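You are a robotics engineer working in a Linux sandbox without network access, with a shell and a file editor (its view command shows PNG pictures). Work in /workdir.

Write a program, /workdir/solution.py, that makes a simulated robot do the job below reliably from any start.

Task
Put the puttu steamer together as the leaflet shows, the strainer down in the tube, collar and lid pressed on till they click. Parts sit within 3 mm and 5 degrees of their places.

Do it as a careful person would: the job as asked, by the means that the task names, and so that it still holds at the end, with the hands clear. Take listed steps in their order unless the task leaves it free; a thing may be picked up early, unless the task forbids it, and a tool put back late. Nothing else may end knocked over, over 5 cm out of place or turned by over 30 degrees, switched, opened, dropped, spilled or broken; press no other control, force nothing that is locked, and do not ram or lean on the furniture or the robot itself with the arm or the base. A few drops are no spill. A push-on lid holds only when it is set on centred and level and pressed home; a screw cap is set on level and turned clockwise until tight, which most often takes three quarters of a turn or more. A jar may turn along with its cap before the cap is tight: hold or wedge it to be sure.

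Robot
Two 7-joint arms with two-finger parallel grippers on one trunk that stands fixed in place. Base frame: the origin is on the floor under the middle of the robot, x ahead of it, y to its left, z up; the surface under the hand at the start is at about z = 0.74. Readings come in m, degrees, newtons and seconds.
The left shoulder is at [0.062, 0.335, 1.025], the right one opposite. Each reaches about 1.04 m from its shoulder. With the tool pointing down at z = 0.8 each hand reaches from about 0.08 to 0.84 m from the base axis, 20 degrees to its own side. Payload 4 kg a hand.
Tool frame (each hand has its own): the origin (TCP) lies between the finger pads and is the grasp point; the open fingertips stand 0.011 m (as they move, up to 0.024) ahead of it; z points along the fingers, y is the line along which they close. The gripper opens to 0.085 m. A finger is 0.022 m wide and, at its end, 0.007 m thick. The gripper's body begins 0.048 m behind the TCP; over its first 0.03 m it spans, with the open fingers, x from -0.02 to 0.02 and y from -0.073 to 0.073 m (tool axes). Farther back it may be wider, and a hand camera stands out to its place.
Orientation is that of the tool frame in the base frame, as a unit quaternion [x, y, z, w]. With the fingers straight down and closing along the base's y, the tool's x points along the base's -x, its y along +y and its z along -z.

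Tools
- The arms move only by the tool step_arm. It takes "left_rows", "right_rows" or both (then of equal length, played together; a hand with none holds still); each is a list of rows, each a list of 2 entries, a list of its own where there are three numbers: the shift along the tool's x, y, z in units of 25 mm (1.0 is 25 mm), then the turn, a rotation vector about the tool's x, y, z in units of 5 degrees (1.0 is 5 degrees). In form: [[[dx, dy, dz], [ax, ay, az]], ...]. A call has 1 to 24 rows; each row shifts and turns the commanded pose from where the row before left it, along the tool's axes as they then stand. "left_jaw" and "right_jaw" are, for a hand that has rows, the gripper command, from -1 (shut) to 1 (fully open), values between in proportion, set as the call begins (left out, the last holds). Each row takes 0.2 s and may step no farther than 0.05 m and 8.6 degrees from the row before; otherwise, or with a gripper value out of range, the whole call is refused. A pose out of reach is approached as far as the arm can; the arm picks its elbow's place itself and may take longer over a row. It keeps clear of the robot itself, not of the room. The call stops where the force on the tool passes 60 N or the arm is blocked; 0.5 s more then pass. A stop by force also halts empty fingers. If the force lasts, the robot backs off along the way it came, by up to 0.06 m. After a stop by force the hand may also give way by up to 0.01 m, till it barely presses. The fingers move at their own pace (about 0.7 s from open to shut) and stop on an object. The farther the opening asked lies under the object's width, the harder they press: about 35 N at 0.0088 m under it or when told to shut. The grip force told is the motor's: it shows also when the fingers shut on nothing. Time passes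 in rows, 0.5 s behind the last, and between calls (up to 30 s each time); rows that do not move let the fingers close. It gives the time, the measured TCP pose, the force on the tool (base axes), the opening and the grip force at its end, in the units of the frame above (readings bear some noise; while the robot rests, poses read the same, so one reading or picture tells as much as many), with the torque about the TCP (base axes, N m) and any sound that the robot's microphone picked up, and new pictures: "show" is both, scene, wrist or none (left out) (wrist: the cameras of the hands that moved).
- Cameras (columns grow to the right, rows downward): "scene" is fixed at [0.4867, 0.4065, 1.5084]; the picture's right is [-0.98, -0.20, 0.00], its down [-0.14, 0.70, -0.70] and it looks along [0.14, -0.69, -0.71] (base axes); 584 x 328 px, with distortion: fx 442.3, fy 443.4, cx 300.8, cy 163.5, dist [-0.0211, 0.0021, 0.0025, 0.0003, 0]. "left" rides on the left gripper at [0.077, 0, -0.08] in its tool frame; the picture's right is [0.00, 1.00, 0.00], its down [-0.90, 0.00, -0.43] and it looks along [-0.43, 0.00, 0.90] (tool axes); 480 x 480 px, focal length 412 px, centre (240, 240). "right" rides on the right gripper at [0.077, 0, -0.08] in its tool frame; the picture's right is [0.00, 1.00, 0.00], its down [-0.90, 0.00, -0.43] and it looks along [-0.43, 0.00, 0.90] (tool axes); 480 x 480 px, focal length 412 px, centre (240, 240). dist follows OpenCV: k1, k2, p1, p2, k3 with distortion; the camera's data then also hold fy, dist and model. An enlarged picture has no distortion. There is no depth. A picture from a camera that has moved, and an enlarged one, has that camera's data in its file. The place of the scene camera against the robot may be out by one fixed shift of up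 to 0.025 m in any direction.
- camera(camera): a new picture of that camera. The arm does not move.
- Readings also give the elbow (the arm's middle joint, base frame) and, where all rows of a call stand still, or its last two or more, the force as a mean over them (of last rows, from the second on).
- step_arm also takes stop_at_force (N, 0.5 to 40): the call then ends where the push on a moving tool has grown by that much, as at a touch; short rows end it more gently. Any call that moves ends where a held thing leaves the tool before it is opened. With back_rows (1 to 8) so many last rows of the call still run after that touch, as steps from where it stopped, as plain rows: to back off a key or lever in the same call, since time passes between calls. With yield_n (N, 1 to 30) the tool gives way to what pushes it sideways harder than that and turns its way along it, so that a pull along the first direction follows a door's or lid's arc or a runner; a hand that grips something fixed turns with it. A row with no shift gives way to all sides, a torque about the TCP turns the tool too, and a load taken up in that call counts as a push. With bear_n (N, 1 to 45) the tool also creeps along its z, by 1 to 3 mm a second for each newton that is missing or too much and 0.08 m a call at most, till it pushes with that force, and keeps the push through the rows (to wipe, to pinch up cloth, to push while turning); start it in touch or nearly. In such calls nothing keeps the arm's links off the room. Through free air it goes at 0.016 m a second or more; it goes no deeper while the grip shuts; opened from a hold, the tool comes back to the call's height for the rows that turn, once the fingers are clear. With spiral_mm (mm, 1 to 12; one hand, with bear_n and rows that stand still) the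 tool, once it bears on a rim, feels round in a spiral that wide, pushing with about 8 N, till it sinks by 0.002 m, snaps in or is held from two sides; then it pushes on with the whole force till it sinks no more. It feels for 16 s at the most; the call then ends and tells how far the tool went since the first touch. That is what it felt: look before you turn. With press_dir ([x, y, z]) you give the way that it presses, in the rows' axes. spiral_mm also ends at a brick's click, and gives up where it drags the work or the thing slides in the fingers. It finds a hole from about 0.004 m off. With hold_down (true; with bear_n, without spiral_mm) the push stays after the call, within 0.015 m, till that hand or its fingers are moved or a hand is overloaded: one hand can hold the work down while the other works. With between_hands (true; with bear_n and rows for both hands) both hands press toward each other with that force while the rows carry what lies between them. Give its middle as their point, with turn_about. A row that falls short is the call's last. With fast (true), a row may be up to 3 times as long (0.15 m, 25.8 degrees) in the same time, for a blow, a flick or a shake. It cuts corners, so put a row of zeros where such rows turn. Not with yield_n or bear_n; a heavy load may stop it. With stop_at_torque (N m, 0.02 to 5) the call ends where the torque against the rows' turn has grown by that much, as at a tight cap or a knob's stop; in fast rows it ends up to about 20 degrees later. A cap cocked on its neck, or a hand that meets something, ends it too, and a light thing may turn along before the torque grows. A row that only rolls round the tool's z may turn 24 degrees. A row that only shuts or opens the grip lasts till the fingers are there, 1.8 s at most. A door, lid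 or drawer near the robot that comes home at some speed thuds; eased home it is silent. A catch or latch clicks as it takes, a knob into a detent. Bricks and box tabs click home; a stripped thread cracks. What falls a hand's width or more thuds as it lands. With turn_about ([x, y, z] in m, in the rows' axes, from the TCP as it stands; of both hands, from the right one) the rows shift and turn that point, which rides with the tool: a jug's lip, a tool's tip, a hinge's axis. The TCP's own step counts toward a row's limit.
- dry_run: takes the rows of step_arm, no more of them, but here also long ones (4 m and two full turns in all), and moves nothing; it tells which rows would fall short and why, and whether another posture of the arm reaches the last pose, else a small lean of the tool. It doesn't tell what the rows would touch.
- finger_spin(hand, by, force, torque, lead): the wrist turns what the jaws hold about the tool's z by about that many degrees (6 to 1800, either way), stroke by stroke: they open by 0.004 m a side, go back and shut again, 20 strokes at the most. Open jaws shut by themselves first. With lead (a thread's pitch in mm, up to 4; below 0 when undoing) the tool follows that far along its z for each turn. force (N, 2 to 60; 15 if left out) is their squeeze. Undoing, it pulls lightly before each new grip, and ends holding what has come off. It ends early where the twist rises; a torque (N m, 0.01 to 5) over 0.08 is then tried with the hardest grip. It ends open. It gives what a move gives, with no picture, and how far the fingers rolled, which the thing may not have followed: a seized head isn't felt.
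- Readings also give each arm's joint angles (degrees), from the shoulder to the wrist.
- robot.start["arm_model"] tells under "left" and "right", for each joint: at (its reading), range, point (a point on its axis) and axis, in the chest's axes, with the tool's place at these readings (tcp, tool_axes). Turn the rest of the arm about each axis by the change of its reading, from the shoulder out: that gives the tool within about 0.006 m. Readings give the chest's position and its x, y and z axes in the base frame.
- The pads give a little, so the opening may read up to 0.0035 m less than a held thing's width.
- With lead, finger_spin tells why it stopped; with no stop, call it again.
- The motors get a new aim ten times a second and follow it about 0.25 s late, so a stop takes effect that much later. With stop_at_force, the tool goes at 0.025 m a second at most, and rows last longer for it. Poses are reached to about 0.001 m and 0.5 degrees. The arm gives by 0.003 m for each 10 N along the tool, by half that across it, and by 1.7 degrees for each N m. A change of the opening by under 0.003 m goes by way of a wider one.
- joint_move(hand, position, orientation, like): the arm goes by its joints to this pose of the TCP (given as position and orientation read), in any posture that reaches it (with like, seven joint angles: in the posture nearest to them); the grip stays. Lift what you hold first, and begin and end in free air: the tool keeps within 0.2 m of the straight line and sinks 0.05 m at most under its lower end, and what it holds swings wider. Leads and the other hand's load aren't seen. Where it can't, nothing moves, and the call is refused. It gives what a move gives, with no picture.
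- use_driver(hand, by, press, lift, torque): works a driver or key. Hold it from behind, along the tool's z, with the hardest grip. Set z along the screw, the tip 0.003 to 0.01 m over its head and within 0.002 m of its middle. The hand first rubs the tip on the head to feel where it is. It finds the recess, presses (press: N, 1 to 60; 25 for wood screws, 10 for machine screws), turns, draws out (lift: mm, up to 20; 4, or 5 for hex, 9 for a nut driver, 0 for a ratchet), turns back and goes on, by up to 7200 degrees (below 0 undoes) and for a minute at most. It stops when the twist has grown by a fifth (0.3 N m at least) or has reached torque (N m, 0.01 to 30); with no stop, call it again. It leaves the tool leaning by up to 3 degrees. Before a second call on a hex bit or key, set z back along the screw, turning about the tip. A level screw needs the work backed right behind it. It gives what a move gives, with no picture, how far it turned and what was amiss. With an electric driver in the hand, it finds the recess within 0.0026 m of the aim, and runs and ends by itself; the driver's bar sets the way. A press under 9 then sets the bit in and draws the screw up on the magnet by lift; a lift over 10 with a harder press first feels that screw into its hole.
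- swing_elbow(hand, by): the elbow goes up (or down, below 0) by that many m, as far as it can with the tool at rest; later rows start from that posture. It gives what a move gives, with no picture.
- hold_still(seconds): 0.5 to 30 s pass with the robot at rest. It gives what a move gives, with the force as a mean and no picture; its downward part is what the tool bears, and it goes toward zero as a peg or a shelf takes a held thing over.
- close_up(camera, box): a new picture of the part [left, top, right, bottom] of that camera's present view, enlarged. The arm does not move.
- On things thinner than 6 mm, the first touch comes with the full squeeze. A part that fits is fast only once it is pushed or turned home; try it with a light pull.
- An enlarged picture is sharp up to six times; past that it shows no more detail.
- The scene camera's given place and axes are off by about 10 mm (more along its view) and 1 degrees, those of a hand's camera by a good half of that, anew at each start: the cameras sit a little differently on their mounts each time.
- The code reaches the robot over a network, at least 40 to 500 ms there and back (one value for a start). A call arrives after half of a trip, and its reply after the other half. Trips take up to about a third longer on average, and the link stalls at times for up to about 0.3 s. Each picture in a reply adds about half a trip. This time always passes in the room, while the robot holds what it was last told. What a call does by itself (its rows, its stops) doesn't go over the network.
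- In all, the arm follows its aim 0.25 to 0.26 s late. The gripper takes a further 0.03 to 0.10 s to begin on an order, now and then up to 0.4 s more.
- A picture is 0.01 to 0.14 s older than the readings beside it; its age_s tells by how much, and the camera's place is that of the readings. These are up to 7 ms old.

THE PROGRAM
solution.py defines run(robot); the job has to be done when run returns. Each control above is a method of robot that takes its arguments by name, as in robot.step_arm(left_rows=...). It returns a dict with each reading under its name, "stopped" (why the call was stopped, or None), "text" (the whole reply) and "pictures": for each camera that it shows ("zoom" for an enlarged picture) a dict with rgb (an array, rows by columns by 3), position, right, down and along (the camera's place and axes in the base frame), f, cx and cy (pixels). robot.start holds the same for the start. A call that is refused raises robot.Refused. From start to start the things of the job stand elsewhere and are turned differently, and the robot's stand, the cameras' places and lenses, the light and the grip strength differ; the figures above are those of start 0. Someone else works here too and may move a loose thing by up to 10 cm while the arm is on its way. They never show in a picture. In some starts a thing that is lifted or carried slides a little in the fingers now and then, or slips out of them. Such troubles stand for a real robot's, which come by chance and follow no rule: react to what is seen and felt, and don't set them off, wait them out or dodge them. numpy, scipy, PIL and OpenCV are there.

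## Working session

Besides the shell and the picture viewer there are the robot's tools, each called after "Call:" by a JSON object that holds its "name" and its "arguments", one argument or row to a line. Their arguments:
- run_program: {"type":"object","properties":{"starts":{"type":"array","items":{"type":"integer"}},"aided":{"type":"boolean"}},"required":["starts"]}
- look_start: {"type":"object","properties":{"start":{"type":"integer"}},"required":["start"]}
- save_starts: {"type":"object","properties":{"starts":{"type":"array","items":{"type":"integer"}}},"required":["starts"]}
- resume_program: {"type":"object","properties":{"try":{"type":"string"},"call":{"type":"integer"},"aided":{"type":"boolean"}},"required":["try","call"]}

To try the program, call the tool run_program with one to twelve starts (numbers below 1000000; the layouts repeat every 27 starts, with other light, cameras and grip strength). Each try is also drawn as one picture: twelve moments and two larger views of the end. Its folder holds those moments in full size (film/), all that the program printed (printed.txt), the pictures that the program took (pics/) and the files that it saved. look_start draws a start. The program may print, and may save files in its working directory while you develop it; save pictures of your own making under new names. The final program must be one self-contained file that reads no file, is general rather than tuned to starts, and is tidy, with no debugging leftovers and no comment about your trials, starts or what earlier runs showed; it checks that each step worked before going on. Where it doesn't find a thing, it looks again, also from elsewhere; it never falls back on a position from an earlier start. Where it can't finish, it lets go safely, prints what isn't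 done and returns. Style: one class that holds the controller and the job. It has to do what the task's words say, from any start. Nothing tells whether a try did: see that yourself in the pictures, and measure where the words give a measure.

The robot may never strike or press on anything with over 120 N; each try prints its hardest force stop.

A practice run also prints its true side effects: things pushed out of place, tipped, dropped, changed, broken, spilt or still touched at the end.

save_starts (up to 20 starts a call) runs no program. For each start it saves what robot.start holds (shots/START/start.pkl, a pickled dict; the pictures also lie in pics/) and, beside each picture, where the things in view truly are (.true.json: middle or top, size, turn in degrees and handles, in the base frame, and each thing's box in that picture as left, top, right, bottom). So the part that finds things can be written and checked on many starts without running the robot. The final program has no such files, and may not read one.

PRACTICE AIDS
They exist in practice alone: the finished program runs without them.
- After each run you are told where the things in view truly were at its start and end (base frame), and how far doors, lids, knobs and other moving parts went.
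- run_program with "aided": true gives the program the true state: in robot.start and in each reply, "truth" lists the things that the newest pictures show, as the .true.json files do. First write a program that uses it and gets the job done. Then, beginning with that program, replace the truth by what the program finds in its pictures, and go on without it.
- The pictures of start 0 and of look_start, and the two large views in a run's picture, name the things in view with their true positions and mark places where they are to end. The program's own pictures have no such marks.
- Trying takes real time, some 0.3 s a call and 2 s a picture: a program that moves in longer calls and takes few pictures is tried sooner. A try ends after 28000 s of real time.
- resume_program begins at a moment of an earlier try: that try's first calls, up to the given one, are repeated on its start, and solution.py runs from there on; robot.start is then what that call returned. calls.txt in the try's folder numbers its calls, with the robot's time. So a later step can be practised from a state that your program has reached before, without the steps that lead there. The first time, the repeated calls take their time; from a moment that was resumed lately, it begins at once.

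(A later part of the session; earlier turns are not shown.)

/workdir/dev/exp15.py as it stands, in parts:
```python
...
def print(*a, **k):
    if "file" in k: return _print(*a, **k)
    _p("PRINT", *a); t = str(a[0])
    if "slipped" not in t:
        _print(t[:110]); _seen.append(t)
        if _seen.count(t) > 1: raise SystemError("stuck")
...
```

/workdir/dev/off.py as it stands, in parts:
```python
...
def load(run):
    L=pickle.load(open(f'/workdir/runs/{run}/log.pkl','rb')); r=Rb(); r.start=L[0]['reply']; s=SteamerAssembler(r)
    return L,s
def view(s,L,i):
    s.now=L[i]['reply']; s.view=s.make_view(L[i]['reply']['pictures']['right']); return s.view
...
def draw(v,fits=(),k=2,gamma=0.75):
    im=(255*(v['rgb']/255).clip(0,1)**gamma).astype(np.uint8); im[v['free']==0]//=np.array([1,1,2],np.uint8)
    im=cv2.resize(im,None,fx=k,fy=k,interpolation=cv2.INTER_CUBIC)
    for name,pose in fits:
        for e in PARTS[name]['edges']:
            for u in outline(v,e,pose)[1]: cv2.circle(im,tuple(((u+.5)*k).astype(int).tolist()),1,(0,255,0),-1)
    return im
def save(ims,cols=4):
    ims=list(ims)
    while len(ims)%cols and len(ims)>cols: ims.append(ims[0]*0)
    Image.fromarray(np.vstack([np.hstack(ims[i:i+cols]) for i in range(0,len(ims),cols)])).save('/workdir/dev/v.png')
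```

Call:
{"name": "run_program", "arguments": {
  "starts": [7,9,23,12,2,17],
  "aided": true
}}

```text
start 7: the program ran to its end; ended at 1721 s after 649 calls; force stops 0; side effects: none; picture: runs/055_start7/film.png
truly, at the start (base frame, m): round-bellied steamer pot middle [0.68, -0.244, 0.795], turned -100.0 degrees; steamer tube middle [0.717, -0.072, 0.817], turned 164.0 degrees; long-stemmed strainer middle [0.474, -0.123, 0.801], turned -18.0 degrees; red rubber collar middle [0.444, -0.319, 0.752], turned -170.0 degrees; black-knobbed steamer lid middle [0.663, -0.461, 0.759], turned 18.0 degrees; brass ball stem middle [0.624, 0.018, 0.779], turned 90.0 degrees
truly, at the end (base frame, m): round-bellied steamer pot middle [0.679, -0.244, 0.795], turned -100.0 degrees; steamer tube middle [0.644, -0.219, 0.922], turned 175.0 degrees; long-stemmed strainer middle [0.581, -0.186, 0.756], turned -168.0 degrees; red rubber collar middle [0.643, -0.219, 0.85], turned -157.0 degrees; black-knobbed steamer lid middle [0.663, -0.461, 0.759], turned 18.0 degrees; brass ball stem middle [0.624, 0.018, 0.779], turned 90.0 degrees; flat brass ring middle [0.604, 0.108, 0.747], turned -90.0 degrees; cotton wick middle [0.749, 0.026, 0.761], turned -129.0 degrees; cotton wick middle [0.749, 0.074, 0.761], turned -176.0 degrees; tall vase stem middle [0.644, 0.198, 0.785], turned 90.0 degrees; cotton wick middle [0.799, 0.026, 0.761], turned 59.0 degrees; pointed brass finial middle [0.579, 0.293, 0.772], turned 90.0 degrees; cotton wick middle [0.749, 0.122, 0.761], turned 137.0 degrees; steel wick tray middle [0.774, 0.098, 0.744], turned -90.0 degrees; cotton wick middle [0.799, 0.074, 0.761], turned 12.0 degrees; cotton wick middle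 [0.749, 0.17, 0.761], turned 90.0 degrees
the strainer could not be taken
the strainer could not be taken
              ^^^^^^^^^^^^^^^^^^^^^^^^^^
SystemError: stuck

start 9: the program ran to its end; ended at 853 s after 325 calls; force stops 0; side effects: puttu strainer on the floor; picture: runs/055_start9/film.png
truly, at the start (base frame, m): round-bellied steamer pot middle [0.639, -0.202, 0.795], turned -89.0 degrees; steamer tube middle [0.611, -0.043, 0.817], turned -154.0 degrees; long-stemmed strainer middle [0.466, -0.096, 0.801], turned 38.0 degrees; red rubber collar middle [0.343, -0.263, 0.752], turned 78.0 degrees; black-knobbed steamer lid middle [0.573, -0.375, 0.759], turned -152.0 degrees; brass ball stem middle [0.574, 0.068, 0.779], turned 90.0 degrees; flat brass ring middle [0.554, 0.158, 0.747], turned -90.0 degrees; cotton wick middle [0.699, 0.076, 0.761], turned -129.0 degrees; cotton wick middle [0.699, 0.124, 0.761], turned -176.0 degrees; tall vase stem middle [0.594, 0.248, 0.785], turned 90.0 degrees; cotton wick middle [0.699, 0.172, 0.761], turned 137.0 degrees; cotton wick middle [0.749, 0.076, 0.761], turned 59.0 degrees; cotton wick middle [0.749, 0.124, 0.761], turned 12.0 degrees; steel wick tray middle [0.724, 0.148, 0.744], turned -90.0 degrees; cotton wick middle [0.699, 0.22, 0.761], turned 90.0 degrees; cotton wick middle [0.749, 0.172, 0.761], turned -35.0 degrees
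truly, at the end (base frame, m): round-bellied steamer pot middle [0.639, -0.202, 0.795], turned -89.0 degrees; steamer tube middle [0.599, -0.184, 0.922], turned -138.0 degrees; long-stemmed strainer middle [0.211, -0.125, 0.061], turned -60.0 degrees; red rubber collar middle [0.599, -0.183, 0.85], turned -146.0 degrees; black-knobbed steamer lid middle [0.572, -0.376, 0.759], turned -152.0 degrees; pointed brass finial middle [0.529, 0.343, 0.772], turned 90.0 degrees; cotton wick middle [0.699, 0.076, 0.761], turned -129.0 degrees; cotton wick middle [0.749, 0.076, 0.761], turned 59.0 degrees; brass ball stem middle [0.574, 0.068, 0.779], turned 90.0 degrees; tall vase stem middle [0.594, 0.248, 0.785], turned 90.0 degrees; cotton wick middle [0.699, 0.124, 0.761], turned -176.0 degrees; cotton wick middle [0.749, 0.124, 0.761], turned 12.0 degrees; leaflet middle [0.912, -0.229, 0.873], turned -93.0 degrees; brass bell collar middle [0.544, 0.503, 0.75], turned -90.0 degrees; brass lamp foot middle [0.654, 0.373, 0.778], turned 90.0 degrees; steel wick tray middle [0.724, 0.148, 0.744], turned -90.0 degrees
the strainer could not be gripped
the strainer was not found
the strainer was not found
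              ^^^^^^^^^^^^^^^^^^^^^^^^^^
SystemError: stuck

start 23: the program ran to its end; ended at 826 s after 328 calls; force stops 0; side effects: none; picture: runs/055_start23/film.png
truly, at the start (base frame, m): round-bellied steamer pot middle [0.596, -0.182, 0.795], turned -91.0 degrees; steamer tube middle [0.714, -0.018, 0.817], turned -130.0 degrees; long-stemmed strainer middle [0.579, -0.03, 0.801], turned -53.0 degrees; red rubber collar middle [0.513, -0.39, 0.752], turned 172.0 degrees; black-knobbed steamer lid middle [0.626, -0.419, 0.759], turned -109.0 degrees; brass ball stem middle [0.574, 0.068, 0.779], turned 90.0 degrees; flat brass ring middle [0.554, 0.158, 0.747], turned -90.0 degrees; tall vase stem middle [0.594, 0.248, 0.785], turned 90.0 degrees; cotton wick middle [0.699, 0.076, 0.761], turned -129.0 degrees; cotton wick middle [0.699, 0.124, 0.761], turned -176.0 degrees; cotton wick middle [0.699, 0.172, 0.761], turned 137.0 degrees; pointed brass finial middle [0.529, 0.343, 0.772], turned 90.0 degrees; cotton wick middle [0.699, 0.22, 0.761], turned 90.0 degrees; cotton wick middle [0.749, 0.076, 0.761], turned 59.0 degrees; steel wick tray middle [0.724, 0.148, 0.744], turned -90.0 degrees; cotton wick middle [0.749, 0.124, 0.761], turned 12.0 degrees
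truly, at the end (base frame, m): round-bellied steamer pot middle [0.596, -0.182, 0.795], turned -91.0 degrees; steamer tube middle [0.556, -0.163, 0.922], turned -128.0 degrees; long-stemmed strainer middle [0.557, -0.163, 0.927], turned -122.0 degrees; red rubber collar middle [0.557, -0.163, 0.85], turned -150.0 degrees; black-knobbed steamer lid middle [0.626, -0.419, 0.759], turned -109.0 degrees; pointed brass finial middle [0.529, 0.343, 0.772], turned 90.0 degrees; tall vase stem middle [0.594, 0.248, 0.785], turned 90.0 degrees; brass bell collar middle [0.544, 0.503, 0.75], turned -90.0 degrees; brass lamp foot middle [0.654, 0.373, 0.778], turned 90.0 degrees; flat brass ring middle [0.554, 0.158, 0.747], turned -90.0 degrees; cotton wick middle [0.699, 0.22, 0.761], turned 90.0 degrees; cotton wick middle [0.699, 0.172, 0.761], turned 137.0 degrees; brass ball stem middle [0.574, 0.068, 0.779], turned 90.0 degrees; cotton wick middle [0.749, 0.22, 0.761], turned -82.0 degrees; five-cup oil dish middle [0.703, 0.568, 0.754], turned -90.0 degrees

start 12: the program ran to its end; ended at 748 s after 310 calls; force stops 0; side effects: none; picture: runs/055_start12/film.png
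truly, at the start (base frame, m): round-bellied steamer pot middle [0.624, -0.2, 0.795], turned -86.0 degrees; steamer tube middle [0.691, -0.055, 0.817], turned 89.0 degrees; long-stemmed strainer middle [0.561, -0.026, 0.801], turned -54.0 degrees; red rubber collar middle [0.369, -0.268, 0.752], turned -126.0 degrees; black-knobbed steamer lid middle [0.4, -0.125, 0.759], turned 139.0 degrees; brass ball stem middle [0.574, 0.068, 0.779], turned 90.0 degrees; flat brass ring middle [0.554, 0.158, 0.747], turned -90.0 degrees; tall vase stem middle [0.594, 0.248, 0.785], turned 90.0 degrees; cotton wick middle [0.699, 0.076, 0.761], turned -129.0 degrees; cotton wick middle [0.699, 0.124, 0.761], turned -176.0 degrees; cotton wick middle [0.699, 0.172, 0.761], turned 137.0 degrees; pointed brass finial middle [0.529, 0.343, 0.772], turned 90.0 degrees
truly, at the end (base frame, m): round-bellied steamer pot middle [0.624, -0.2, 0.795], turned -86.0 degrees; steamer tube middle [0.583, -0.184, 0.922], turned 106.0 degrees; long-stemmed strainer middle [0.583, -0.184, 0.927], turned 137.0 degrees; red rubber collar middle [0.583, -0.184, 0.85], turned -19.0 degrees; black-knobbed steamer lid middle [0.4, -0.125, 0.759], turned 139.0 degrees; pointed brass finial middle [0.529, 0.343, 0.772], turned 90.0 degrees; tall vase stem middle [0.594, 0.248, 0.785], turned 90.0 degrees; brass lamp foot middle [0.654, 0.373, 0.778], turned 90.0 degrees; flat brass ring middle [0.554, 0.158, 0.747], turned -90.0 degrees; cotton wick middle [0.699, 0.22, 0.761], turned 90.0 degrees; cotton wick middle [0.699, 0.172, 0.761], turned 137.0 degrees; brass ball stem middle [0.574, 0.068, 0.779], turned 90.0 degrees; cotton wick middle [0.749, 0.22, 0.761], turned -82.0 degrees

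start 2: the program ran to its end; ended at 566 s after 251 calls; force stops 0; side effects: none; picture: runs/055_start2/film.png
truly, at the start (base frame, m): round-bellied steamer pot middle [0.635, -0.259, 0.795], turned -89.0 degrees; steamer tube middle [0.623, -0.058, 0.817], turned 82.0 degrees; long-stemmed strainer middle [0.528, -0.081, 0.801], turned 125.0 degrees; red rubber collar middle [0.484, -0.434, 0.752], turned -57.0 degrees; black-knobbed steamer lid middle [0.704, -0.414, 0.759], turned 37.0 degrees; brass ball stem middle [0.624, 0.018, 0.779], turned 90.0 degrees; flat brass ring middle [0.604, 0.108, 0.747], turned -90.0 degrees; tall vase stem middle [0.644, 0.198, 0.785], turned 90.0 degrees; cotton wick middle [0.749, 0.074, 0.761], turned -176.0 degrees; cotton wick middle [0.749, 0.026, 0.761], turned -129.0 degrees; cotton wick middle [0.749, 0.122, 0.761], turned 137.0 degrees; pointed brass finial middle [0.579, 0.293, 0.772], turned 90.0 degrees; cotton wick middle [0.749, 0.17, 0.761], turned 90.0 degrees; steel wick tray middle [0.774, 0.098, 0.744], turned -90.0 degrees; cotton wick middle [0.799, 0.074, 0.761], turned 12.0 degrees; cotton wick middle [0.799, 0.026, 0.761], turned 59.0 degrees
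truly, at the end (base frame, m): round-bellied steamer pot middle [0.635, -0.259, 0.795], turned -89.0 degrees; steamer tube middle [0.596, -0.24, 0.922], turned 91.0 degrees; long-stemmed strainer middle [0.595, -0.24, 0.927], turned -37.0 degrees; red rubber collar middle [0.595, -0.241, 0.85], turned -54.0 degrees; black-knobbed steamer lid middle [0.704, -0.414, 0.759], turned 37.0 degrees; pointed brass finial middle [0.579, 0.293, 0.772], turned 90.0 degrees; tall vase stem middle [0.644, 0.198, 0.785], turned 90.0 degrees; brass lamp foot middle [0.704, 0.323, 0.778], turned 90.0 degrees; flat brass ring middle [0.604, 0.108, 0.747], turned -90.0 degrees

start 17: the program ran to its end; ended at 759 s after 319 calls; force stops 0; side effects: none; picture: runs/055_start17/film.png
truly, at the start (base frame, m): round-bellied steamer pot middle [0.608, -0.191, 0.795], turned -90.0 degrees; steamer tube middle [0.618, -0.035, 0.817], turned 29.0 degrees; long-stemmed strainer middle [0.395, -0.098, 0.801], turned 7.0 degrees; red rubber collar middle [0.491, -0.347, 0.752], turned 95.0 degrees; black-knobbed steamer lid middle [0.613, -0.359, 0.759], turned 178.0 degrees; brass ball stem middle [0.574, 0.068, 0.779], turned 90.0 degrees; flat brass ring middle [0.554, 0.158, 0.747], turned -90.0 degrees
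truly, at the end (base frame, m): round-bellied steamer pot middle [0.608, -0.191, 0.795], turned -90.0 degrees; steamer tube middle [0.569, -0.173, 0.922], turned 46.0 degrees; long-stemmed strainer middle [0.569, -0.173, 0.927], turned 167.0 degrees; red rubber collar middle [0.569, -0.172, 0.85], turned 112.0 degrees; black-knobbed steamer lid middle [0.613, -0.359, 0.759], turned 178.0 degrees; tall vase stem middle [0.594, 0.248, 0.785], turned 90.0 degrees; brass lamp foot middle [0.654, 0.373, 0.778], turned 90.0 degrees; flat brass ring middle [0.554, 0.158, 0.747], turned -90.0 degrees; cotton wick middle [0.699, 0.172, 0.761], turned 137.0 degrees; brass ball stem middle [0.574, 0.068, 0.779], turned 90.0 degrees; cotton wick middle [0.749, 0.22, 0.761], turned -82.0 degrees
```

```bash
cd /workdir && for s in 7 9 23 12 2 17; do echo "== $s"; grep -n "^DROP\|search_counter\|PRINT\|stand_in_open\|drag_out" runs/055_start$s/dev.txt | cut -c1-170 | head -50; done; cat dev/tail.py
```

```text
== 7
153:DROP strainer [ 600.9 -191.4 1033.3] pot [ 643.3 -218.3  739.5]
156:PRINT the strainer slipped out of the fingers
221:     search_counter strainer yaw 153 clutter 673 foot [ 490.6 -219.1  765. ] tilt 99.0 | err [-0.1  0.3 -0.5] tt 99 (9.8s)
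302:     search_counter strainer yaw 200 clutter 684 foot [502.1  32.9 765. ] tilt 99.0 | err [-0.4  1.  -0.5] tt 99 (10.0s)
349:DROP strainer [ 615.6 -257.4 1032. ] pot [ 643.3 -219.   739.5]
352:PRINT the strainer slipped out of the fingers
417:     search_counter strainer yaw 202 clutter 675 foot [ 626.3 -403.7  765. ] tilt 99.0 | err [ 0.6  0.3 -0.5] tt 99 (9.9s)
499:     search_counter strainer yaw 196 clutter 674 foot [506.7  16.4 765. ] tilt 99.0 | err [-0.3  1.1 -0.5] tt 99 (9.1s)
581:     search_counter strainer yaw 125 clutter 678 foot [ 542.9 -443.2  765. ] tilt 99.0 | err [-0.3  0.4 -0.5] tt 99 (10.2s)
627:DROP strainer [ 615.8 -258.6 1033. ] pot [ 643.6 -218.8  739.5]
630:PRINT the strainer slipped out of the fingers
695:     search_counter strainer yaw 241 clutter 677 foot [ 611.4 -130.4  765. ] tilt 99.0 | err [-0.1  1.  -0.5] tt 99 (10.1s)
765:     search_counter strainer yaw 244 clutter 677 foot [ 601.6 -126.7  765. ] tilt 99.0 | err [-0.4  0.9 -0.5] tt 99 (8.6s)
837:     search_counter strainer yaw 240 clutter 676 foot [ 612.  -132.1  765. ] tilt 99.0 | err [-0.1  0.7 -0.5] tt 99 (10.0s)
907:     search_counter strainer yaw 240 clutter 682 foot [ 612.  -131.4  765. ] tilt 99.0 | err [-0.1  1.4 -0.5] tt 99 (10.8s)
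977:     search_counter strainer yaw 241 clutter 685 foot [ 610.8 -132.3  765. ] tilt 99.0 | err [ 0.3  0.1 -0.5] tt 99 (9.5s)
1047:     search_counter strainer yaw 240 clutter 674 foot [ 610.7 -132.   765. ] tilt 99.0 | err [-0.4  0.8 -0.5] tt 99 (9.3s)
1058:PRINT the strainer could not be taken
1123:     search_counter strainer yaw 241 clutter 677 foot [ 610.8 -132.3  765. ] tilt 99.0 | err [ 0.3  1.1 -0.5] tt 99 (9.0s)
1193:     search_counter strainer yaw 241 clutter 676 foot [ 611.4 -132.3  765. ] tilt 99.0 | err [-0.1  0.1 -0.5] tt 99 (11.3s)
1263:     search_counter strainer yaw 241 clutter 677 foot [ 611.4 -131.7  765. ] tilt 99.0 | err [-0.1  0.7 -0.5] tt 99 (10.5s)
1333:     search_counter strainer yaw 241 clutter 684 foot [ 610.8 -131.7  765. ] tilt 99.0 | err [ 0.3  0.7 -0.5] tt 99 (10.6s)
1403:     search_counter strainer yaw 241 clutter 681 foot [ 610.7 -131.7  765. ] tilt 99.0 | err [ 0.3  0.7 -0.5] tt 99 (10.9s)
1473:     search_counter strainer yaw 241 clutter 677 foot [ 610.8 -131.7  765. ] tilt 99.0 | err [ 0.3  0.7 -0.5] tt 99 (11.3s)
1484:PRINT the strainer could not be taken
== 9
127:DROP strainer [ 561.8 -134.  1038.7] pot [ 598.8 -183.   739.8]
130:PRINT the strainer slipped out of the fingers
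194:     search_counter strainer yaw 139 clutter 816 foot [503.5 -72.7 765.3] tilt 99.0 | err [ 0.2  0.1 -0.2] tt 99 (9.8s)
248:DROP strainer [ 593.8 -237.1 1036.5] pot [ 598.7 -183.9  739.8]
251:PRINT the strainer slipped out of the fingers
315:     search_counter strainer yaw 304 clutter 825 foot [ 741.  -164.7  765.3] tilt 99.0 | err [-0.6  1.2 -0.2] tt 99 (9.6s)
398:     search_counter strainer yaw 355 clutter 814 foot [346.2  70.8 765.3] tilt 99.0 | err [ 0.2  0.3 -0.2] tt 99 (9.5s)
447:DROP strainer [ 594.  -232.7 1035.1] pot [ 598.8 -183.9  739.8]
450:PRINT the strainer slipped out of the fingers
514:     search_counter strainer yaw 264 clutter 812 foot [ 454.4 -254.2  765.3] tilt 99.0 | err [-0.9  0.9 -0.2] tt 99 (9.6s)
596:     search_counter strainer yaw 1 clutter 814 foot [340.4   2.  765.3] tilt 99.0 | err [-0.4  0.8 -0.2] tt 99 (9.0s)
608:PRINT the strainer could not be gripped
673:PRINT the strainer was not found
738:PRINT the strainer was not found
744:    state = self.search_counter(name)
748:  File "solution.py", line 1027, in search_counter
== 23
148:DROP strainer [ 528.3 -129.8 1028.6] pot [ 556.5 -163.3  739.5]
151:PRINT the strainer slipped out of the fingers
215:     search_counter strainer yaw 139 clutter 787 foot [419.1 -54.7 765. ] tilt 99.0 | err [-0.2 -0.9 -0.5] tt 99 (9.9s)
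233:PRINT the strainer slipped out of the fingers
300:     search_counter strainer yaw 139 clutter 787 foot [409.1 -44.6 765. ] tilt 99.0 | err [ 0.8 -0.9 -0.5] tt 99 (9.7s)
357:DROP strainer [ 553.8 -207.1 1031.8] pot [ 556.6 -164.2  739.5]
360:PRINT the strainer slipped out of the fingers
424:     search_counter strainer yaw 297 clutter 796 foot [ 398.2 -337.4  765. ] tilt 99.0 | err [-0.4 -1.1 -0.5] tt 99 (9.8s)
435:PRINT the strainer slipped out of the fingers
501:     search_counter strainer yaw 297 clutter 793 foot [ 402.6 -340.6  765. ] tilt 99.0 | err [ 0.  -1.3 -0.5] tt 99 (8.7s)
584:     search_counter strainer yaw 60 clutter 788 foot [ 370.5 -250.2  765. ] tilt 99.0 | err [-0.4 -1.  -0.5] tt 99 (8.5s)
631:DROP strainer [ 554.5 -220.5 1035.7] pot [ 556.6 -164.1  739.5]
634:PRINT the strainer slipped out of the fingers
698:     search_counter strainer yaw 0 clutter 785 foot [ 549.5 -276.1  739.5] tilt 0.0 | err [-0.5 -1.1 -0.5] tt 0 (2.5s)
== 12
137:DROP strainer [ 553.3 -143.5 1034.4] pot [ 583.9 -184.2  739.4]
140:PRINT the strainer slipped out of the fingers
204:     search_counter strainer yaw 133 clutter 954 foot [483.5 -38.5 764.9] tilt 99.0 | err [ 1.5 -0.3 -0.6] tt 99 (9.7s)
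257:DROP strainer [ 578.9 -246.4 1039.1] pot [ 583.8 -184.9  739.4]
260:PRINT the strainer slipped out of the fingers
324:     search_counter strainer yaw 316 clutter 959 foot [ 334.5 -379.6  764.9] tilt 99.0 | err [ 1.1 -0.1 -0.6] tt 99 (9.5s)
408:     search_counter strainer yaw 59 clutter 962 foot [ 367.4 -345.7  764.9] tilt 99.0 | err [ 0.8 -0.3 -0.6] tt 99 (9.5s)
455:DROP strainer [ 579.8 -245.8 1038.7] pot [ 583.7 -184.7  739.4]
458:PRINT the strainer slipped out of the fingers
522:     search_counter strainer yaw 255 clutter 953 foot [ 569.3 -334.8  764.9] tilt 99.0 | err [ 1.7  0.  -0.6] tt 99 (8.7s)
606:     search_counter strainer yaw 55 clutter 964 foot [ 358.9 -289.7  764.9] tilt 99.0 | err [ 1.7 -0.5 -0.6] tt 99 (8.4s)
== 2
151:DROP strainer [ 567.8 -187.6 1038.5] pot [ 596.5 -239.8  739.8]
154:PRINT the strainer slipped out of the fingers
218:     search_counter strainer yaw 102 clutter 804 foot [538.8 -93.2 765.3] tilt 99.0 | err [ 0.3 -0.3 -0.2] tt 99 (10.2s)
264:DROP strainer [ 586.4 -293.7 1038.1] pot [ 596.7 -240.4  739.8]
267:PRINT the strainer slipped out of the fingers
331:     search_counter strainer yaw 254 clutter 786 foot [ 570.1 -364.3  765.3] tilt 99.0 | err [ 0.8 -0.3 -0.2] tt 99 (10.4s)
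416:     search_counter strainer yaw 66 clutter 795 foot [ 388.  -203.7  765.3] tilt 99.0 | err [ 0.5  0.3 -0.2] tt 99 (10.1s)
462:DROP strainer [ 585.5 -295.  1035.2] pot [ 596.7 -240.4  739.8]
465:PRINT the strainer slipped out of the fingers
529:     search_counter strainer yaw 0 clutter 788 foot [ 565.2 -381.9  739.8] tilt 0.0 | err [ 0.2  0.1 -0.2] tt 0 (2.4s)
== 17
127:DROP strainer [ 543.6 -137.  1029.3] pot [ 570.2 -171.8  739.6]
130:PRINT the strainer slipped out of the fingers
194:     search_counter strainer yaw 150 clutter 992 foot [429.7 -90.  765.2] tilt 99.0 | err [ 1.5  0.1 -0.4] tt 99 (9.6s)
282:     search_counter strainer yaw 208 clutter 992 foot [452.4  78.2 765.2] tilt 99.0 | err [ 1.4  0.5 -0.4] tt 99 (10.1s)
363:     search_counter strainer yaw 213 clutter 999 foot [494.3  89.8 765.2] tilt 99.0 | err [ 0.8  0.  -0.4] tt 99 (9.9s)
407:DROP strainer [ 568.2 -215.5 1032.8] pot [ 570.4 -172.5  739.6]
410:PRINT the strainer slipped out of the fingers
474:     search_counter strainer yaw 249 clutter 990 foot [ 549.1 -294.3  765.2] tilt 99.0 | err [ 1.5  0.5 -0.4] tt 99 (9.7s)
559:     search_counter strainer yaw 9 clutter 988 foot [348.   25.1 765.2] tilt 99.0 | err [ 1.5  0.5 -0.4] tt 99 (9.0s)
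609:DROP strainer [ 568.4 -231.9 1038.2] pot [ 570.4 -172.3  739.7]
612:PRINT the strainer slipped out of the fingers
676:     search_counter strainer yaw 0 clutter 989 foot [ 560.3 -311.7  739.7] tilt 0.0 | err [ 1.3  0.3 -0.3] tt 0 (2.8s)


# ======== development logging (not part of the final program) ========
import pickle as _pickle, time as _time, traceback as _tb, functools as _ft
_LOG, _TRUE, _OUT = [], {}, open("dev.txt", "w")
_KEYS = {"steamer pot": "pot", "steamer tube": "tube", "strainer": "strainer", "rubber collar": "collar", "steamer lid": "lid"}
np.set_printoptions(precision=1, suppress=True, linewidth=200)
def _p(*a):
    print(*a, file=_OUT, flush=True)
def _truth(r):
    for t in r.get("truth") or []:
        for k, n in _KEYS.items():
            if t["name"].endswith(k): _TRUE[n] = dict(t, t=r.get("t"))
def _cmp(name, pose):
    t = _TRUE.get(name)
    s = f"foot {pose[0] * 1000} tilt {tilt_of(pose[1]):.1f}"
    if not t: return s
    c = np.array(t["centre"], float)
    if name == "pot": c -= Rotation.from_euler("z", t["yaw"], degrees=True).apply([0.018, 0.0385, 0])
    return s + f" | err {(pose[0] + pose[1][:, 2] * height_of(name) / 2 - c) * 1000} tt {t['tilt']}"
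_STD = ("t", "stopped", "text", "pictures", "truth", "chest position", "chest axes", "right joints allow a turn about the tool's z of", "left joints allow a turn about the tool's z of")
class _Spy:
    def __init__(s, robot): s._r = robot; s.start = robot.start; s.Refused = robot.Refused; s.n = 0; _truth(robot.start); _LOG.append(dict(tag="start", reply=dict(robot.start), truth=dict(_TRUE), pic=robot.start["pictures"].get("right")))
    def __getattr__(s, name):
        def f(**k):
            r = getattr(s._r, name)(**k); s.n += 1; _truth(r)
            _LOG.append(dict(tag=f"{name[:4]}", args=k, reply=dict(r), truth=dict(_TRUE), pic=next(iter(r["pictures"].values()), None)))
            kk = " ".join(f"{a.replace('right_', '').replace('stop_at_force', 'saf')}={len(b) if a.endswith('rows') else np.round(b, 2).tolist() if isinstance(b, (list, float)) else b}" for a, b in k.items() if a not in ("hand", "show", "like", "orientation"))
            extra = [l[:150] for l in r["text"].split("\n") if l and not l.startswith(("left_", "right_", "t:", "chest", "truth", "right joints allow", "left joints allow", "stops so far", "stopped"))]
            if "right_position" in r:
                st = r["stopped"] or ""
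                st = "touch" + st[14:17] if "changed by as much" in st else st[:170]
                _p(f"[{s.n}] t={r['t']} {name.replace('step_arm', '')} {kk} p={np.array(r['right_position']) * 1000} F={np.array(r['right_force'])} w={r['right_width'] * 1000:.1f}", "STOP " + st if st else "", *extra)
            return r
        return f
def _wrap(name, after):
    if not hasattr(SteamerAssembler, name): return
    g = getattr(SteamerAssembler, name)
    def h(self, *a, **k):
        t0 = _time.process_time(); r = g(self, *a, **k)
        _p("    ", name, after(self, r, *a), f"({_time.process_time() - t0:.1f}s)" if _time.process_time() - t0 > 1 else ""); return r
    setattr(SteamerAssembler, name, h)
_last = {}
_fit0 = fit
def fit(*a, **k):
    r = _fit0(*a, **k); _last[r["name"]] = r; return r
_wrap("survey", lambda s, r: f"mount {s.mount_error[:3] * 1000} {np.degrees(s.mount_error[3:]).round(2).tolist()} counter {s.counter:.4f} wall {s.wall:.3f} handle {np.degrees(np.arctan2(s.handle[1], s.handle[0])):.0f}\n" + "\n".join(f"        {n} " + _cmp(n, (p, LEVEL)) for n, p in s.places.items()))
_wrap("plan", lambda s, r, n, *a: f"{n} heading NONE lean NONE" if r is None else f"{n} heading {heading_of(r[0]):.0f} lean {180 - tilt_of(r[0]):.0f} slant {np.degrees(np.arccos(r[1][2])):.0f} set {r[2]:.0f}")
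_wrap("locate", lambda s, r, n, *a: f"{n} None" if r == np.inf else f"{n} off {r * 1000:.1f} " + _cmp(n, (s.places[n], LEVEL)))
_m = lambda n: f" m {(_last[n]['merits'] * 100).astype(int)} sh {(_last[n]['shown'] * 100).astype(int)}"
_wrap("check_hold", lambda s, r, *a: f"{s.in_hand[0] * 1000} " + _cmp(s.held, s.held_pose()) + _m(s.held))
_wrap("travel", lambda s, r, *a: f"q={np.round(s.now['right_joint angles'])} elbow y {s.now['right_elbow'][1]}")
_wrap("inspect", lambda s, r, n: f"{n} " + ("None" if r is None else f"d={r[0] * 1000} tilt {r[1]:.1f} " + _cmp(n, (s.places[n], LEVEL))) + f" clicks {s.clicks}" + _m(n))
_wrap("lower_in", lambda s, r, n: f"{n} short {r * 1000:.1f}")
_wrap("press_on", lambda s, r, n, *f: f"{n} force {max(f)}")
_wrap("holds_fast", lambda s, r, n: f"{n} {r}")
_wrap("upward_force", lambda s, r: f"{r}")
_wrap("route", lambda s, r, *a: "None" if r is None else " ".join(str(np.round(w[0] * 1000).astype(int)) for w in r))
_wrap("search_steamer", lambda s, r, n: f"{n} " + _cmp(n, (s.places[n], LEVEL)))
_wrap("search_counter", lambda s, r, n: f"{n} yaw {np.degrees(r[3]):.0f} clutter {len(s.clutter)} " + _cmp(n, pose_of(n, r)))
_hl = lambda a: f"heading {heading_of(a):.0f} lean {np.degrees(np.arctan2(a[2, 0], -a[2, 2])):.0f}"
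_wrap("plan_lift", lambda s, r, n, *a: "None" if r is None else f"{n} {r[0][0] * 1000} {_hl(r[0][1])} back {r[1]}")
_wrap("plan_drag", lambda s, r, n, *a: "None" if r is None else f"{n} tip {(r[0][0] + r[0][1][:, 2] * 0.024) * 1000} {_hl(r[0][1])} pull {r[1]}")
_wrap("plan_landing", lambda s, r, *a: "None" if r is None else f"{r[0] * 1000} {_hl(r[1])} tilt {tilt_of(r[1] @ s.in_hand[1]):.0f}")
_bs0 = best_state
def best_state(*a):
    r = _bs0(*a); _p("     best_state", a[1], len(a[0]), len(a[2]), r[0][:3] * 1000, np.degrees(r[0][3:]), f"{r[1]:.2f}"); return r
_print = print
def print(*a, **k):
    if "file" not in k: _p("PRINT", *a)
    _print(*a, **k)
_self = []
_wrap("get_ready", lambda s, r: _self.append(s))
#EXTRA#
_run0 = run
def run(robot):
    try:
        _run0(_Spy(robot))
    except Exception:
        _p(_tb.format_exc()); _print(_tb.format_exc()[-60:])

    finally:
        _p("END", {n: (t["centre"], t["tilt"]) for n, t in _TRUE.items()})
        _pickle.dump(_LOG, open("log.pkl", "wb"))
```

```bash
cd /workdir && sed -n 514,535p runs/055_start9/dev.txt | cut -c1-230; echo ...; sed -n 594,612p runs/055_start9/dev.txt | cut -c1-230; echo; echo ==== 7; sed -n 694,708p runs/055_start7/dev.txt | cut -c1-230;  sed -n 764,778p runs/055_start7/dev.txt | cut -c1-230; sed -n 836,850p runs/055_start7/dev.txt | cut -c1-230; sed -n 906,920p runs/055_start7/dev.txt | cut -c1-230
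```

```text
     search_counter strainer yaw 264 clutter 812 foot [ 454.4 -254.2  765.3] tilt 99.0 | err [-0.9  0.9 -0.2] tt 99 (9.6s)
     plan_lift strainer [ 451.4 -282.9  776.4] heading -96 lean -15 back [0. 0. 1.] (1.4s)
     route [ 700  -40 1058] [ 576 -161 1058] [ 451 -283 1058] [ 451 -283  861] 
[232] t=622.2  rows=8 jaw=-0.31 p=[ 556.8 -179.2 1060.6] F=[0.5 0.7 0. ] w=29.0 
[233] t=624.6  rows=8 jaw=-0.31 p=[ 454.  -281.9  942. ] F=[ 0.5 -0.1  1.1] w=29.0 
[234] t=626.2  rows=4 jaw=-0.31 p=[ 455.1 -283.1  863.1] F=[-0.3  0.2  0.8] w=29.0 
     travel q=[ 39.  41.  67. 116. -58.  68. -38.] elbow y -0.1613 
     best_state strainer 1 1 [ 448.1 -314.7  755.8] [264.  99.] 0.72
[235] t=631.2  rows=20 saf=3 p=[ 450.  -283.2  777.1] F=[-0.4  0.8 -0.7] w=29.0 
[236] t=633.2  rows=3 jaw=-1.0 p=[ 450.2 -283.2  777.2] F=[ 1.3 -0.5 -0.2] w=4.8 
[237] t=636.0  rows=10 p=[ 450.4 -284.6  848.1] F=[-0.6 -0.6  0.1] w=4.8 
     plan_landing None 
     plan_landing [370.1   2.5 776.3] heading 0 lean -15 tilt 99 
     route [ 450 -284  847] [ 410 -141  847] [370   2 847] [370   2 816] 
[238] t=638.9  rows=8 p=[ 404.7 -116.   847.4] F=[ 0.3  0.5 -0.6] w=4.8 
[239] t=641.3  rows=8 p=[372.2   2.6 815. ] F=[ 0.5 -0.8 -0.6] w=4.8 
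     travel q=[ 66.  49.  44.  92. -41.  70.  -8.] elbow y -0.0419 
[240] t=645.4  rows=16 saf=2 p=[369.2   3.1 776.9] F=[ 1.  -0.1  0.6] w=4.8 STOP touch 15
[241] t=647.3  rows=3 jaw=-0.18 p=[369.3   3.  776.9] F=[-0.3  0.  -1.2] w=34.6 
[242] t=649.4  rows=6 p=[370.1   1.3 835.5] F=[-0.7  0.4  0.1] w=34.6 
     route [ 370    2 1100] [ 435 -124 1100] [ 500 -250 1100] [ 500 -250 1100] 
[243] t=652.0  rows=8 p=[ 386.6  -30.8 1102.4] F=[ 0.  -0.7 -0.2] w=34.6 
...
     travel q=[ 66.  58.  78.  54. -28.  69. -45.] elbow y -0.0035 
     best_state strainer 11 208820 [400.6   2.8 755.8] [ 0.7 99. ] 0.47
     search_counter strainer yaw 1 clutter 814 foot [340.4   2.  765.3] tilt 99.0 | err [-0.4  0.8 -0.2] tt 99 (9.0s)
     plan_lift strainer [390.1   2.7 773.5] heading 1 lean -40 back [0. 0. 1.] 
     route [ 698  -38 1060] [ 544  -18 1060] [390   3 859] [390   3 859] 
[269] t=717.9  rows=8 jaw=-0.31 p=[ 520.8  -16.1 1033.6] F=[-1.5  0.7  0.2] w=29.8 
[270] t=720.3  rows=8 jaw=-0.31 p=[390.1   2.6 859.7] F=[0.7 0.3 0.1] w=29.8 
[271] t=721.3  rows=1 jaw=-0.31 p=[390.3   2.6 859.9] F=[-0.4  0.1 -0.9] w=29.8 
     travel q=[ 50.  62.  42.  64. -45. 107.  -9.] elbow y -0.0495 
     best_state strainer 1 1 [401.9   2.2 755.8] [ 0.7 99. ] 0.66
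[272] t=726.6  rows=21 saf=3 p=[391.7   0.2 775.4] F=[ 0.4  0.7 -1.1] w=29.8  heard: thud, thud
[273] t=728.5  rows=3 jaw=-1.0 p=[391.7   0.4 776.3] F=[-0.2  0.5  0.2] w=0.0 
[274] t=730.3  rows=3 jaw=-0.3 p=[391.7   0.4 776.3] F=[0.4 0.1 0.3] w=30.1 
[275] t=732.9  rows=9 p=[392.4  -0.2 844.9] F=[-0.2 -0.1 -1.1] w=30.1 
PRINT the strainer could not be gripped
     route [392   0 844] [ 494  -92 1059] [ 596 -184 1059] [ 596 -184 1059] 
[276] t=736.7  rows=8 jaw=0.06 p=[ 495.2  -90.5 1059.8] F=[-0.6 -0.4  0. ] w=45.1 
[277] t=738.9  rows=7 jaw=0.06 p=[ 595.6 -183.9 1058.6] F=[ 0.5 -0.3  0. ] w=45.1 
     travel q=[ 45.  33.  54.  71. -30.  79.  22.] elbow y -0.1732 

==== 7
     best_state strainer 11 221440 [ 581.9 -183.   755.5] [240.7  99. ] 0.34
     search_counter strainer yaw 241 clutter 677 foot [ 611.4 -130.4  765. ] tilt 99.0 | err [-0.1  1.  -0.5] tt 99 (10.1s)
     plan_lift None 
     plan_drag strainer tip [ 591.9 -123.   797.6] heading 0 lean 15 pull [-0.9  0.4  0. ] (1.8s)
     route [ 697  -42 1058] [ 602  -66 1058] [ 507  -90 1058] [507 -90 821] 
[311] t=779.4  rows=8 jaw=-1.0 p=[ 506.   -87.8 1015.6] F=[-0.2 -0.1 -0.2] w=0.0 
[312] t=781.5  rows=7 jaw=-1.0 p=[510.2 -88.2 818.4] F=[-0.4 -0.3 -0.1] w=0.0 
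     travel q=[ 63.  43.  47. 107. -44.  34.   7.] elbow y -0.0726 
[313] t=786.1  rows=19 saf=3 p=[ 585.3 -124.2  825.1] F=[ 0.2  0.2 -0.1] w=0.0 
[314] t=788.8  rows=19 saf=2 p=[ 583.6 -124.6  807. ] F=[-0.4 -0.4 -0.1] w=0.0 STOP touch 9 
[315] t=794.0  rows=22 bear_n=3 press_dir=[-0.26, -0.0, 0.97] p=[505.4 -91.6 779.8] F=[-0.5  0.   0. ] w=0.0 
[316] t=796.6  rows=9 p=[506.4 -89.8 851.2] F=[0.9 0.2 0.3] w=0.0 
     route [ 506  -89 1100] [ 503 -170 1100] [ 500 -250 1100] [ 500 -250 1100] 
[317] t=799.0  rows=8 p=[ 507.7 -116.7 1100.9] F=[0.1 0.8 0. ] w=0.0 
[318] t=801.0  rows=6 p=[ 501.6 -250.3 1098.4] F=[0.7 0.7 0. ] w=0.0 
     best_state strainer 11 221440 [ 575.6 -181.1  755.5] [244.5  99. ] 0.44
     search_counter strainer yaw 244 clutter 677 foot [ 601.6 -126.7  765. ] tilt 99.0 | err [-0.4  0.9 -0.5] tt 99 (8.6s)
     plan_lift None 
     plan_drag strainer tip [ 595.6 -131.1  804.3] heading -60 lean 60 pull [-0.9  0.4  0. ] (3.0s)
     route [ 697  -43 1058] [ 602  -62 1058] [ 507  -81 1058] [507 -81 816] 
[341] t=860.3  rows=8 jaw=-1.0 p=[ 508.3  -81.7 1026.3] F=[ 0.9  0.1 -0.5] w=0.0 
[342] t=862.6  rows=8 jaw=-1.0 p=[507.7 -78.  818. ] F=[ 0.8 -0.3 -0.1] w=0.0 
     travel q=[ 90.  91.  85.  79. -30.  71. -85.] elbow y 0.0901 
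[343] t=867.5  rows=20 saf=3 p=[ 585.8 -113.8  818.2] F=[-0.4  0.3  1.1] w=0.0 
[344] t=869.9  rows=18 saf=2 p=[ 585.7 -112.8  801. ] F=[-0.7  0.4  0.1] w=0.0 STOP touch 8 
[345] t=875.1  rows=22 bear_n=3 press_dir=[-0.87, 0.0, 0.5] p=[505.9 -81.2 774.7] F=[-0.9 -0.8  0. ] w=0.0 
[346] t=877.7  rows=9 p=[506.8 -81.6 843.7] F=[-0.5  0.2  0.2] w=0.0 
     route [ 507  -81 1300] [ 503 -166 1300] [ 500 -250 1300] [ 500 -250 1100] 
[347] t=881.3  rows=8 p=[ 510.4  -82.1 1149.1] F=[-0.1  0.6  0.4] w=0.0 
[348] t=883.6  rows=8 p=[ 507.4 -150.7 1301.5] F=[-0.1  0.   0.2] w=0.0 
     best_state strainer 11 221440 [ 581.9 -184.3  755.5] [240.  99.] 0.33
     search_counter strainer yaw 240 clutter 676 foot [ 612.  -132.1  765. ] tilt 99.0 | err [-0.1  0.7 -0.5] tt 99 (10.0s)
     plan_lift None 
     plan_drag strainer tip [ 591.9 -124.3  800.2] heading 0 lean 30 pull [-0.9  0.4  0. ] (1.6s)
     route [ 702  -41 1061] [ 601  -66 1061] [ 501  -92 1061] [501 -92 821] 
[373] t=946.2  rows=8 jaw=-1.0 p=[ 502.8  -93.  1021.6] F=[0.9 0.9 0.1] w=0.1 
[374] t=948.3  rows=7 jaw=-1.0 p=[499.9 -92.9 825.6] F=[-0.3 -0.2 -0.5] w=0.1 
     travel q=[ 66.  37.  36. 121. -37.   4.  -3.] elbow y -0.096 
[375] t=953.2  rows=20 saf=3 p=[ 580.5 -125.   821.6] F=[-0.8 -0.6  0.2] w=0.1 
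[376] t=955.8  rows=17 saf=2 p=[ 580.5 -125.5  802.1] F=[-0.7  0.1  1.5] w=0.1 STOP touch 9 
[377] t=961.1  rows=22 bear_n=3 press_dir=[-0.5, -0.0, 0.87] p=[501.8 -92.8 775.5] F=[-0.5 -0.9  0.2] w=0.1 
[378] t=963.6  rows=9 p=[500.7 -93.4 845.9] F=[0.4 0.6 0. ] w=0.1 
     route [ 501  -93 1100] [ 500 -171 1100] [ 500 -250 1100] [ 500 -250 1100] 
[379] t=966.1  rows=8 p=[ 503.  -131.2 1101.8] F=[-0.8  0.7  0.3] w=0.1 
[380] t=967.6  rows=4 p=[ 502.2 -250.4 1102.1] F=[ 0.  -0.1  0.1] w=0.1 
     best_state strainer 11 221440 [ 581.9 -183.6  755.5] [240.  99.] 0.34
     search_counter strainer yaw 240 clutter 682 foot [ 612.  -131.4  765. ] tilt 99.0 | err [-0.1  1.4 -0.5] tt 99 (10.8s)
     plan_lift None 
     plan_drag strainer tip [ 591.9 -123.6  797.6] heading 0 lean 15 pull [-0.9  0.4  0. ] (1.9s)
     route [ 701  -42 1059] [ 604  -67 1059] [ 507  -91 1059] [507 -91 821] 
[403] t=1031.1  rows=8 jaw=-1.0 p=[ 508.1  -90.5 1023.2] F=[-0.2  0.2  0.7] w=0.4 
[404] t=1033.2  rows=7 jaw=-1.0 p=[507.6 -87.7 825.8] F=[-0.3 -0.6 -0.1] w=0.4 
     travel q=[ 64.  43.  49. 107. -44.  35.   7.] elbow y -0.0712 
[405] t=1038.1  rows=20 saf=3 p=[ 586.  -124.7  821.9] F=[-0.9 -0.7  0.3] w=0.4 
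[406] t=1040.4  rows=18 saf=2 p=[ 586.  -124.4  806. ] F=[0.5 0.4 0.4] w=0.4 STOP touch 7 
[407] t=1045.7  rows=22 bear_n=3 press_dir=[-0.26, -0.0, 0.97] p=[505.8 -91.8 777.5] F=[0.8 0.8 0.9] w=0.4 
[408] t=1048.4  rows=10 p=[506.4 -92.1 847.9] F=[ 0.2  0.  -0.2] w=0.4 
     route [ 506  -92 1100] [ 503 -171 1100] [ 500 -250 1100] [ 500 -250 1100] 
[409] t=1050.9  rows=8 p=[ 503.6 -133.6 1101.9] F=[-0.2 -0.8  0.5] w=0.4 
[410] t=1052.4  rows=4 p=[ 499.6 -246.4 1101.7] F=[ 0.9 -0.1  0.2] w=0.4 
```

```bash
cd /workdir && ls dev | tr '\n' ' '; cat dev/off.py | head -80; ls runs/055_start9 runs/055_start9/pics | head -30
```

```text
a.txt b.txt base.py c.txt calls.pkl core_014.py core_017.py core_019a.py core_023.py core_pre_tidy.py core_push.py core_v026.py core_v031.py core_v033.py core_v040a.py core_v040b.py core_v042.py core_v043.py core_v048.py core_v053.py d.txt dsum.py e1.py e2.py e3.py e60.py e61.py e62.py e63.py e64.py e65.py e66.py e67.py e68.py e69.py e70.py e71.py e72.py ed.py elb0.py elb1.py elb2.pkl elb2.py elb3.py exp1.py exp10.py exp11.py exp12.py exp13.py exp14.py exp15.py exp2.py exp3.py exp4.py exp5.py exp6.py exp7.py exp8.py exp9.py falls.py forced.py handle.py kin.py lying.py m.png mc.py mcp.py mcw.py meas.py mont.py motion.py nat.py off.py ov.txt ov0.png ov1.png ov2.png overview.py replay.py replay_lib.py seg.sh show.py side.py slides.py starts.pkl sum.py t1.py t10.py t11.py t12.py t13.py t14.py t15.py t16.py t17.py t18.py t19.py t2.py t20.py t21.py t22.py t23.py t24.py t25.py t26.py t27.py t28.py t29.py t3.py t30.py t31.py t32.py t33.py t34.py t35.py t36.py t37.py t38.py t39.py t4.py t40.py t41.py t42.py t43.py t44.py t45.py t46.py t47.py t48.py t49.py t5.py t50.py t51.py t52.py t53.py t54.py t55.py t56.py t57.py t58.py t59.py t6.py t60.py t61.py t62.py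 t63.py t64.py t65.py t66.py t67.py t68.py t69.py t7.py t70.py t8.py t9.py tab.py tail.py tr.py v.png vis.py import sys,pickle,importlib.util,numpy as np,cv2
from PIL import Image
sys.path.insert(0,'/workdir')
import os
if os.environ.get('CORE'): sys.modules['core']=__import__(os.environ['CORE'])
import core
from core import *
np.set_printoptions(precision=2,suppress=True,linewidth=170)
class Rb: pass
def load(run):
    L=pickle.load(open(f'/workdir/runs/{run}/log.pkl','rb')); r=Rb(); r.start=L[0]['reply']; s=SteamerAssembler(r)
    return L,s
def view(s,L,i):
    s.now=L[i]['reply']; s.view=s.make_view(L[i]['reply']['pictures']['right']); return s.view
def surveyed(run):
    L,s=load(run); idx=[i for i,l in enumerate(L) if i and l['pic'] is not None][:4]
    V=[view(s,L,i) for i in idx]; G={n:s.best_group(V,n) for n in PARTS}; s.sighted={n:g for n,g in G.items() if g}; s.places=s.calibrate(); s.handle,s.wall=s.find_handle(V),s.find_wall(V)
    return L,s
def draw(v,fits=(),k=2,gamma=0.75):
    im=(255*(v['rgb']/255).clip(0,1)**gamma).astype(np.uint8); im[v['free']==0]//=np.array([1,1,2],np.uint8)
    im=cv2.resize(im,None,fx=k,fy=k,interpolation=cv2.INTER_CUBIC)
    for name,pose in fits:
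        for e in PARTS[name]['edges']:
            for u in outline(v,e,pose)[1]: cv2.circle(im,tuple(((u+.5)*k).astype(int).tolist()),1,(0,255,0),-1)
    return im
def save(ims,cols=4):
    ims=list(ims)
    while len(ims)%cols and len(ims)>cols: ims.append(ims[0]*0)
    Image.fromarray(np.vstack([np.hstack(ims[i:i+cols]) for i in range(0,len(ims),cols)])).save('/workdir/dev/v.png')
runs/055_start9:
calls.txt
dev.txt
film
film.png
log.pkl
pics
printed.txt
solution.py

runs/055_start9/pics:
000_left.json
000_left.png
000_right.json
000_right.png
000_scene.json
000_scene.png
009_right.json
009_right.png
012_right.json
012_right.png
014_right.json
014_right.png
017_right.json
017_right.png
020_right.json
020_right.png
023_right.json
023_right.png
028_right.json
```

```bash
cd /workdir/dev && cat > t71.py <<'E'
from off import *
L,s=load('055_start9')
for i in (240,241,242,268,269,270,271,272,273,274,275):
    t=L[i]['truth'].get('strainer'); print(i,L[i]['reply']['t'],t['t'],t['centre'],t['tilt'],t['yaw'],L[i]['reply'].get('heard'))
ims=[draw(view(s,L,i),k=1) for i in (271,272,275)]
save(ims)
E
OMP_NUM_THREADS=1 timeout 200 python t71.py
```

```text
240 645.4 645.4 [0.401, 0.003, 0.756] 99 -92.0 None
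241 647.3 647.3 [0.401, 0.002, 0.756] 99 -92.0 None
242 649.4 649.4 [0.401, 0.002, 0.756] 99 -92.0 None
268 705.5 705.5 [0.401, 0.002, 0.756] 99 -92.0 None
269 717.9 717.9 [0.401, 0.002, 0.756] 99 -92.0 None
270 720.3 720.3 [0.401, 0.002, 0.756] 99 -92.0 None
271 721.3 721.3 [0.401, 0.002, 0.756] 99 -92.0 None
272 726.6 726.6 [0.211, -0.125, 0.061] 0 -60.0 thud, thud
273 728.5 728.5 [0.211, -0.125, 0.061] 0 -60.0 None
274 730.3 730.3 [0.211, -0.125, 0.061] 0 -60.0 None
275 732.9 732.9 [0.211, -0.125, 0.061] 0 -60.0 None
```

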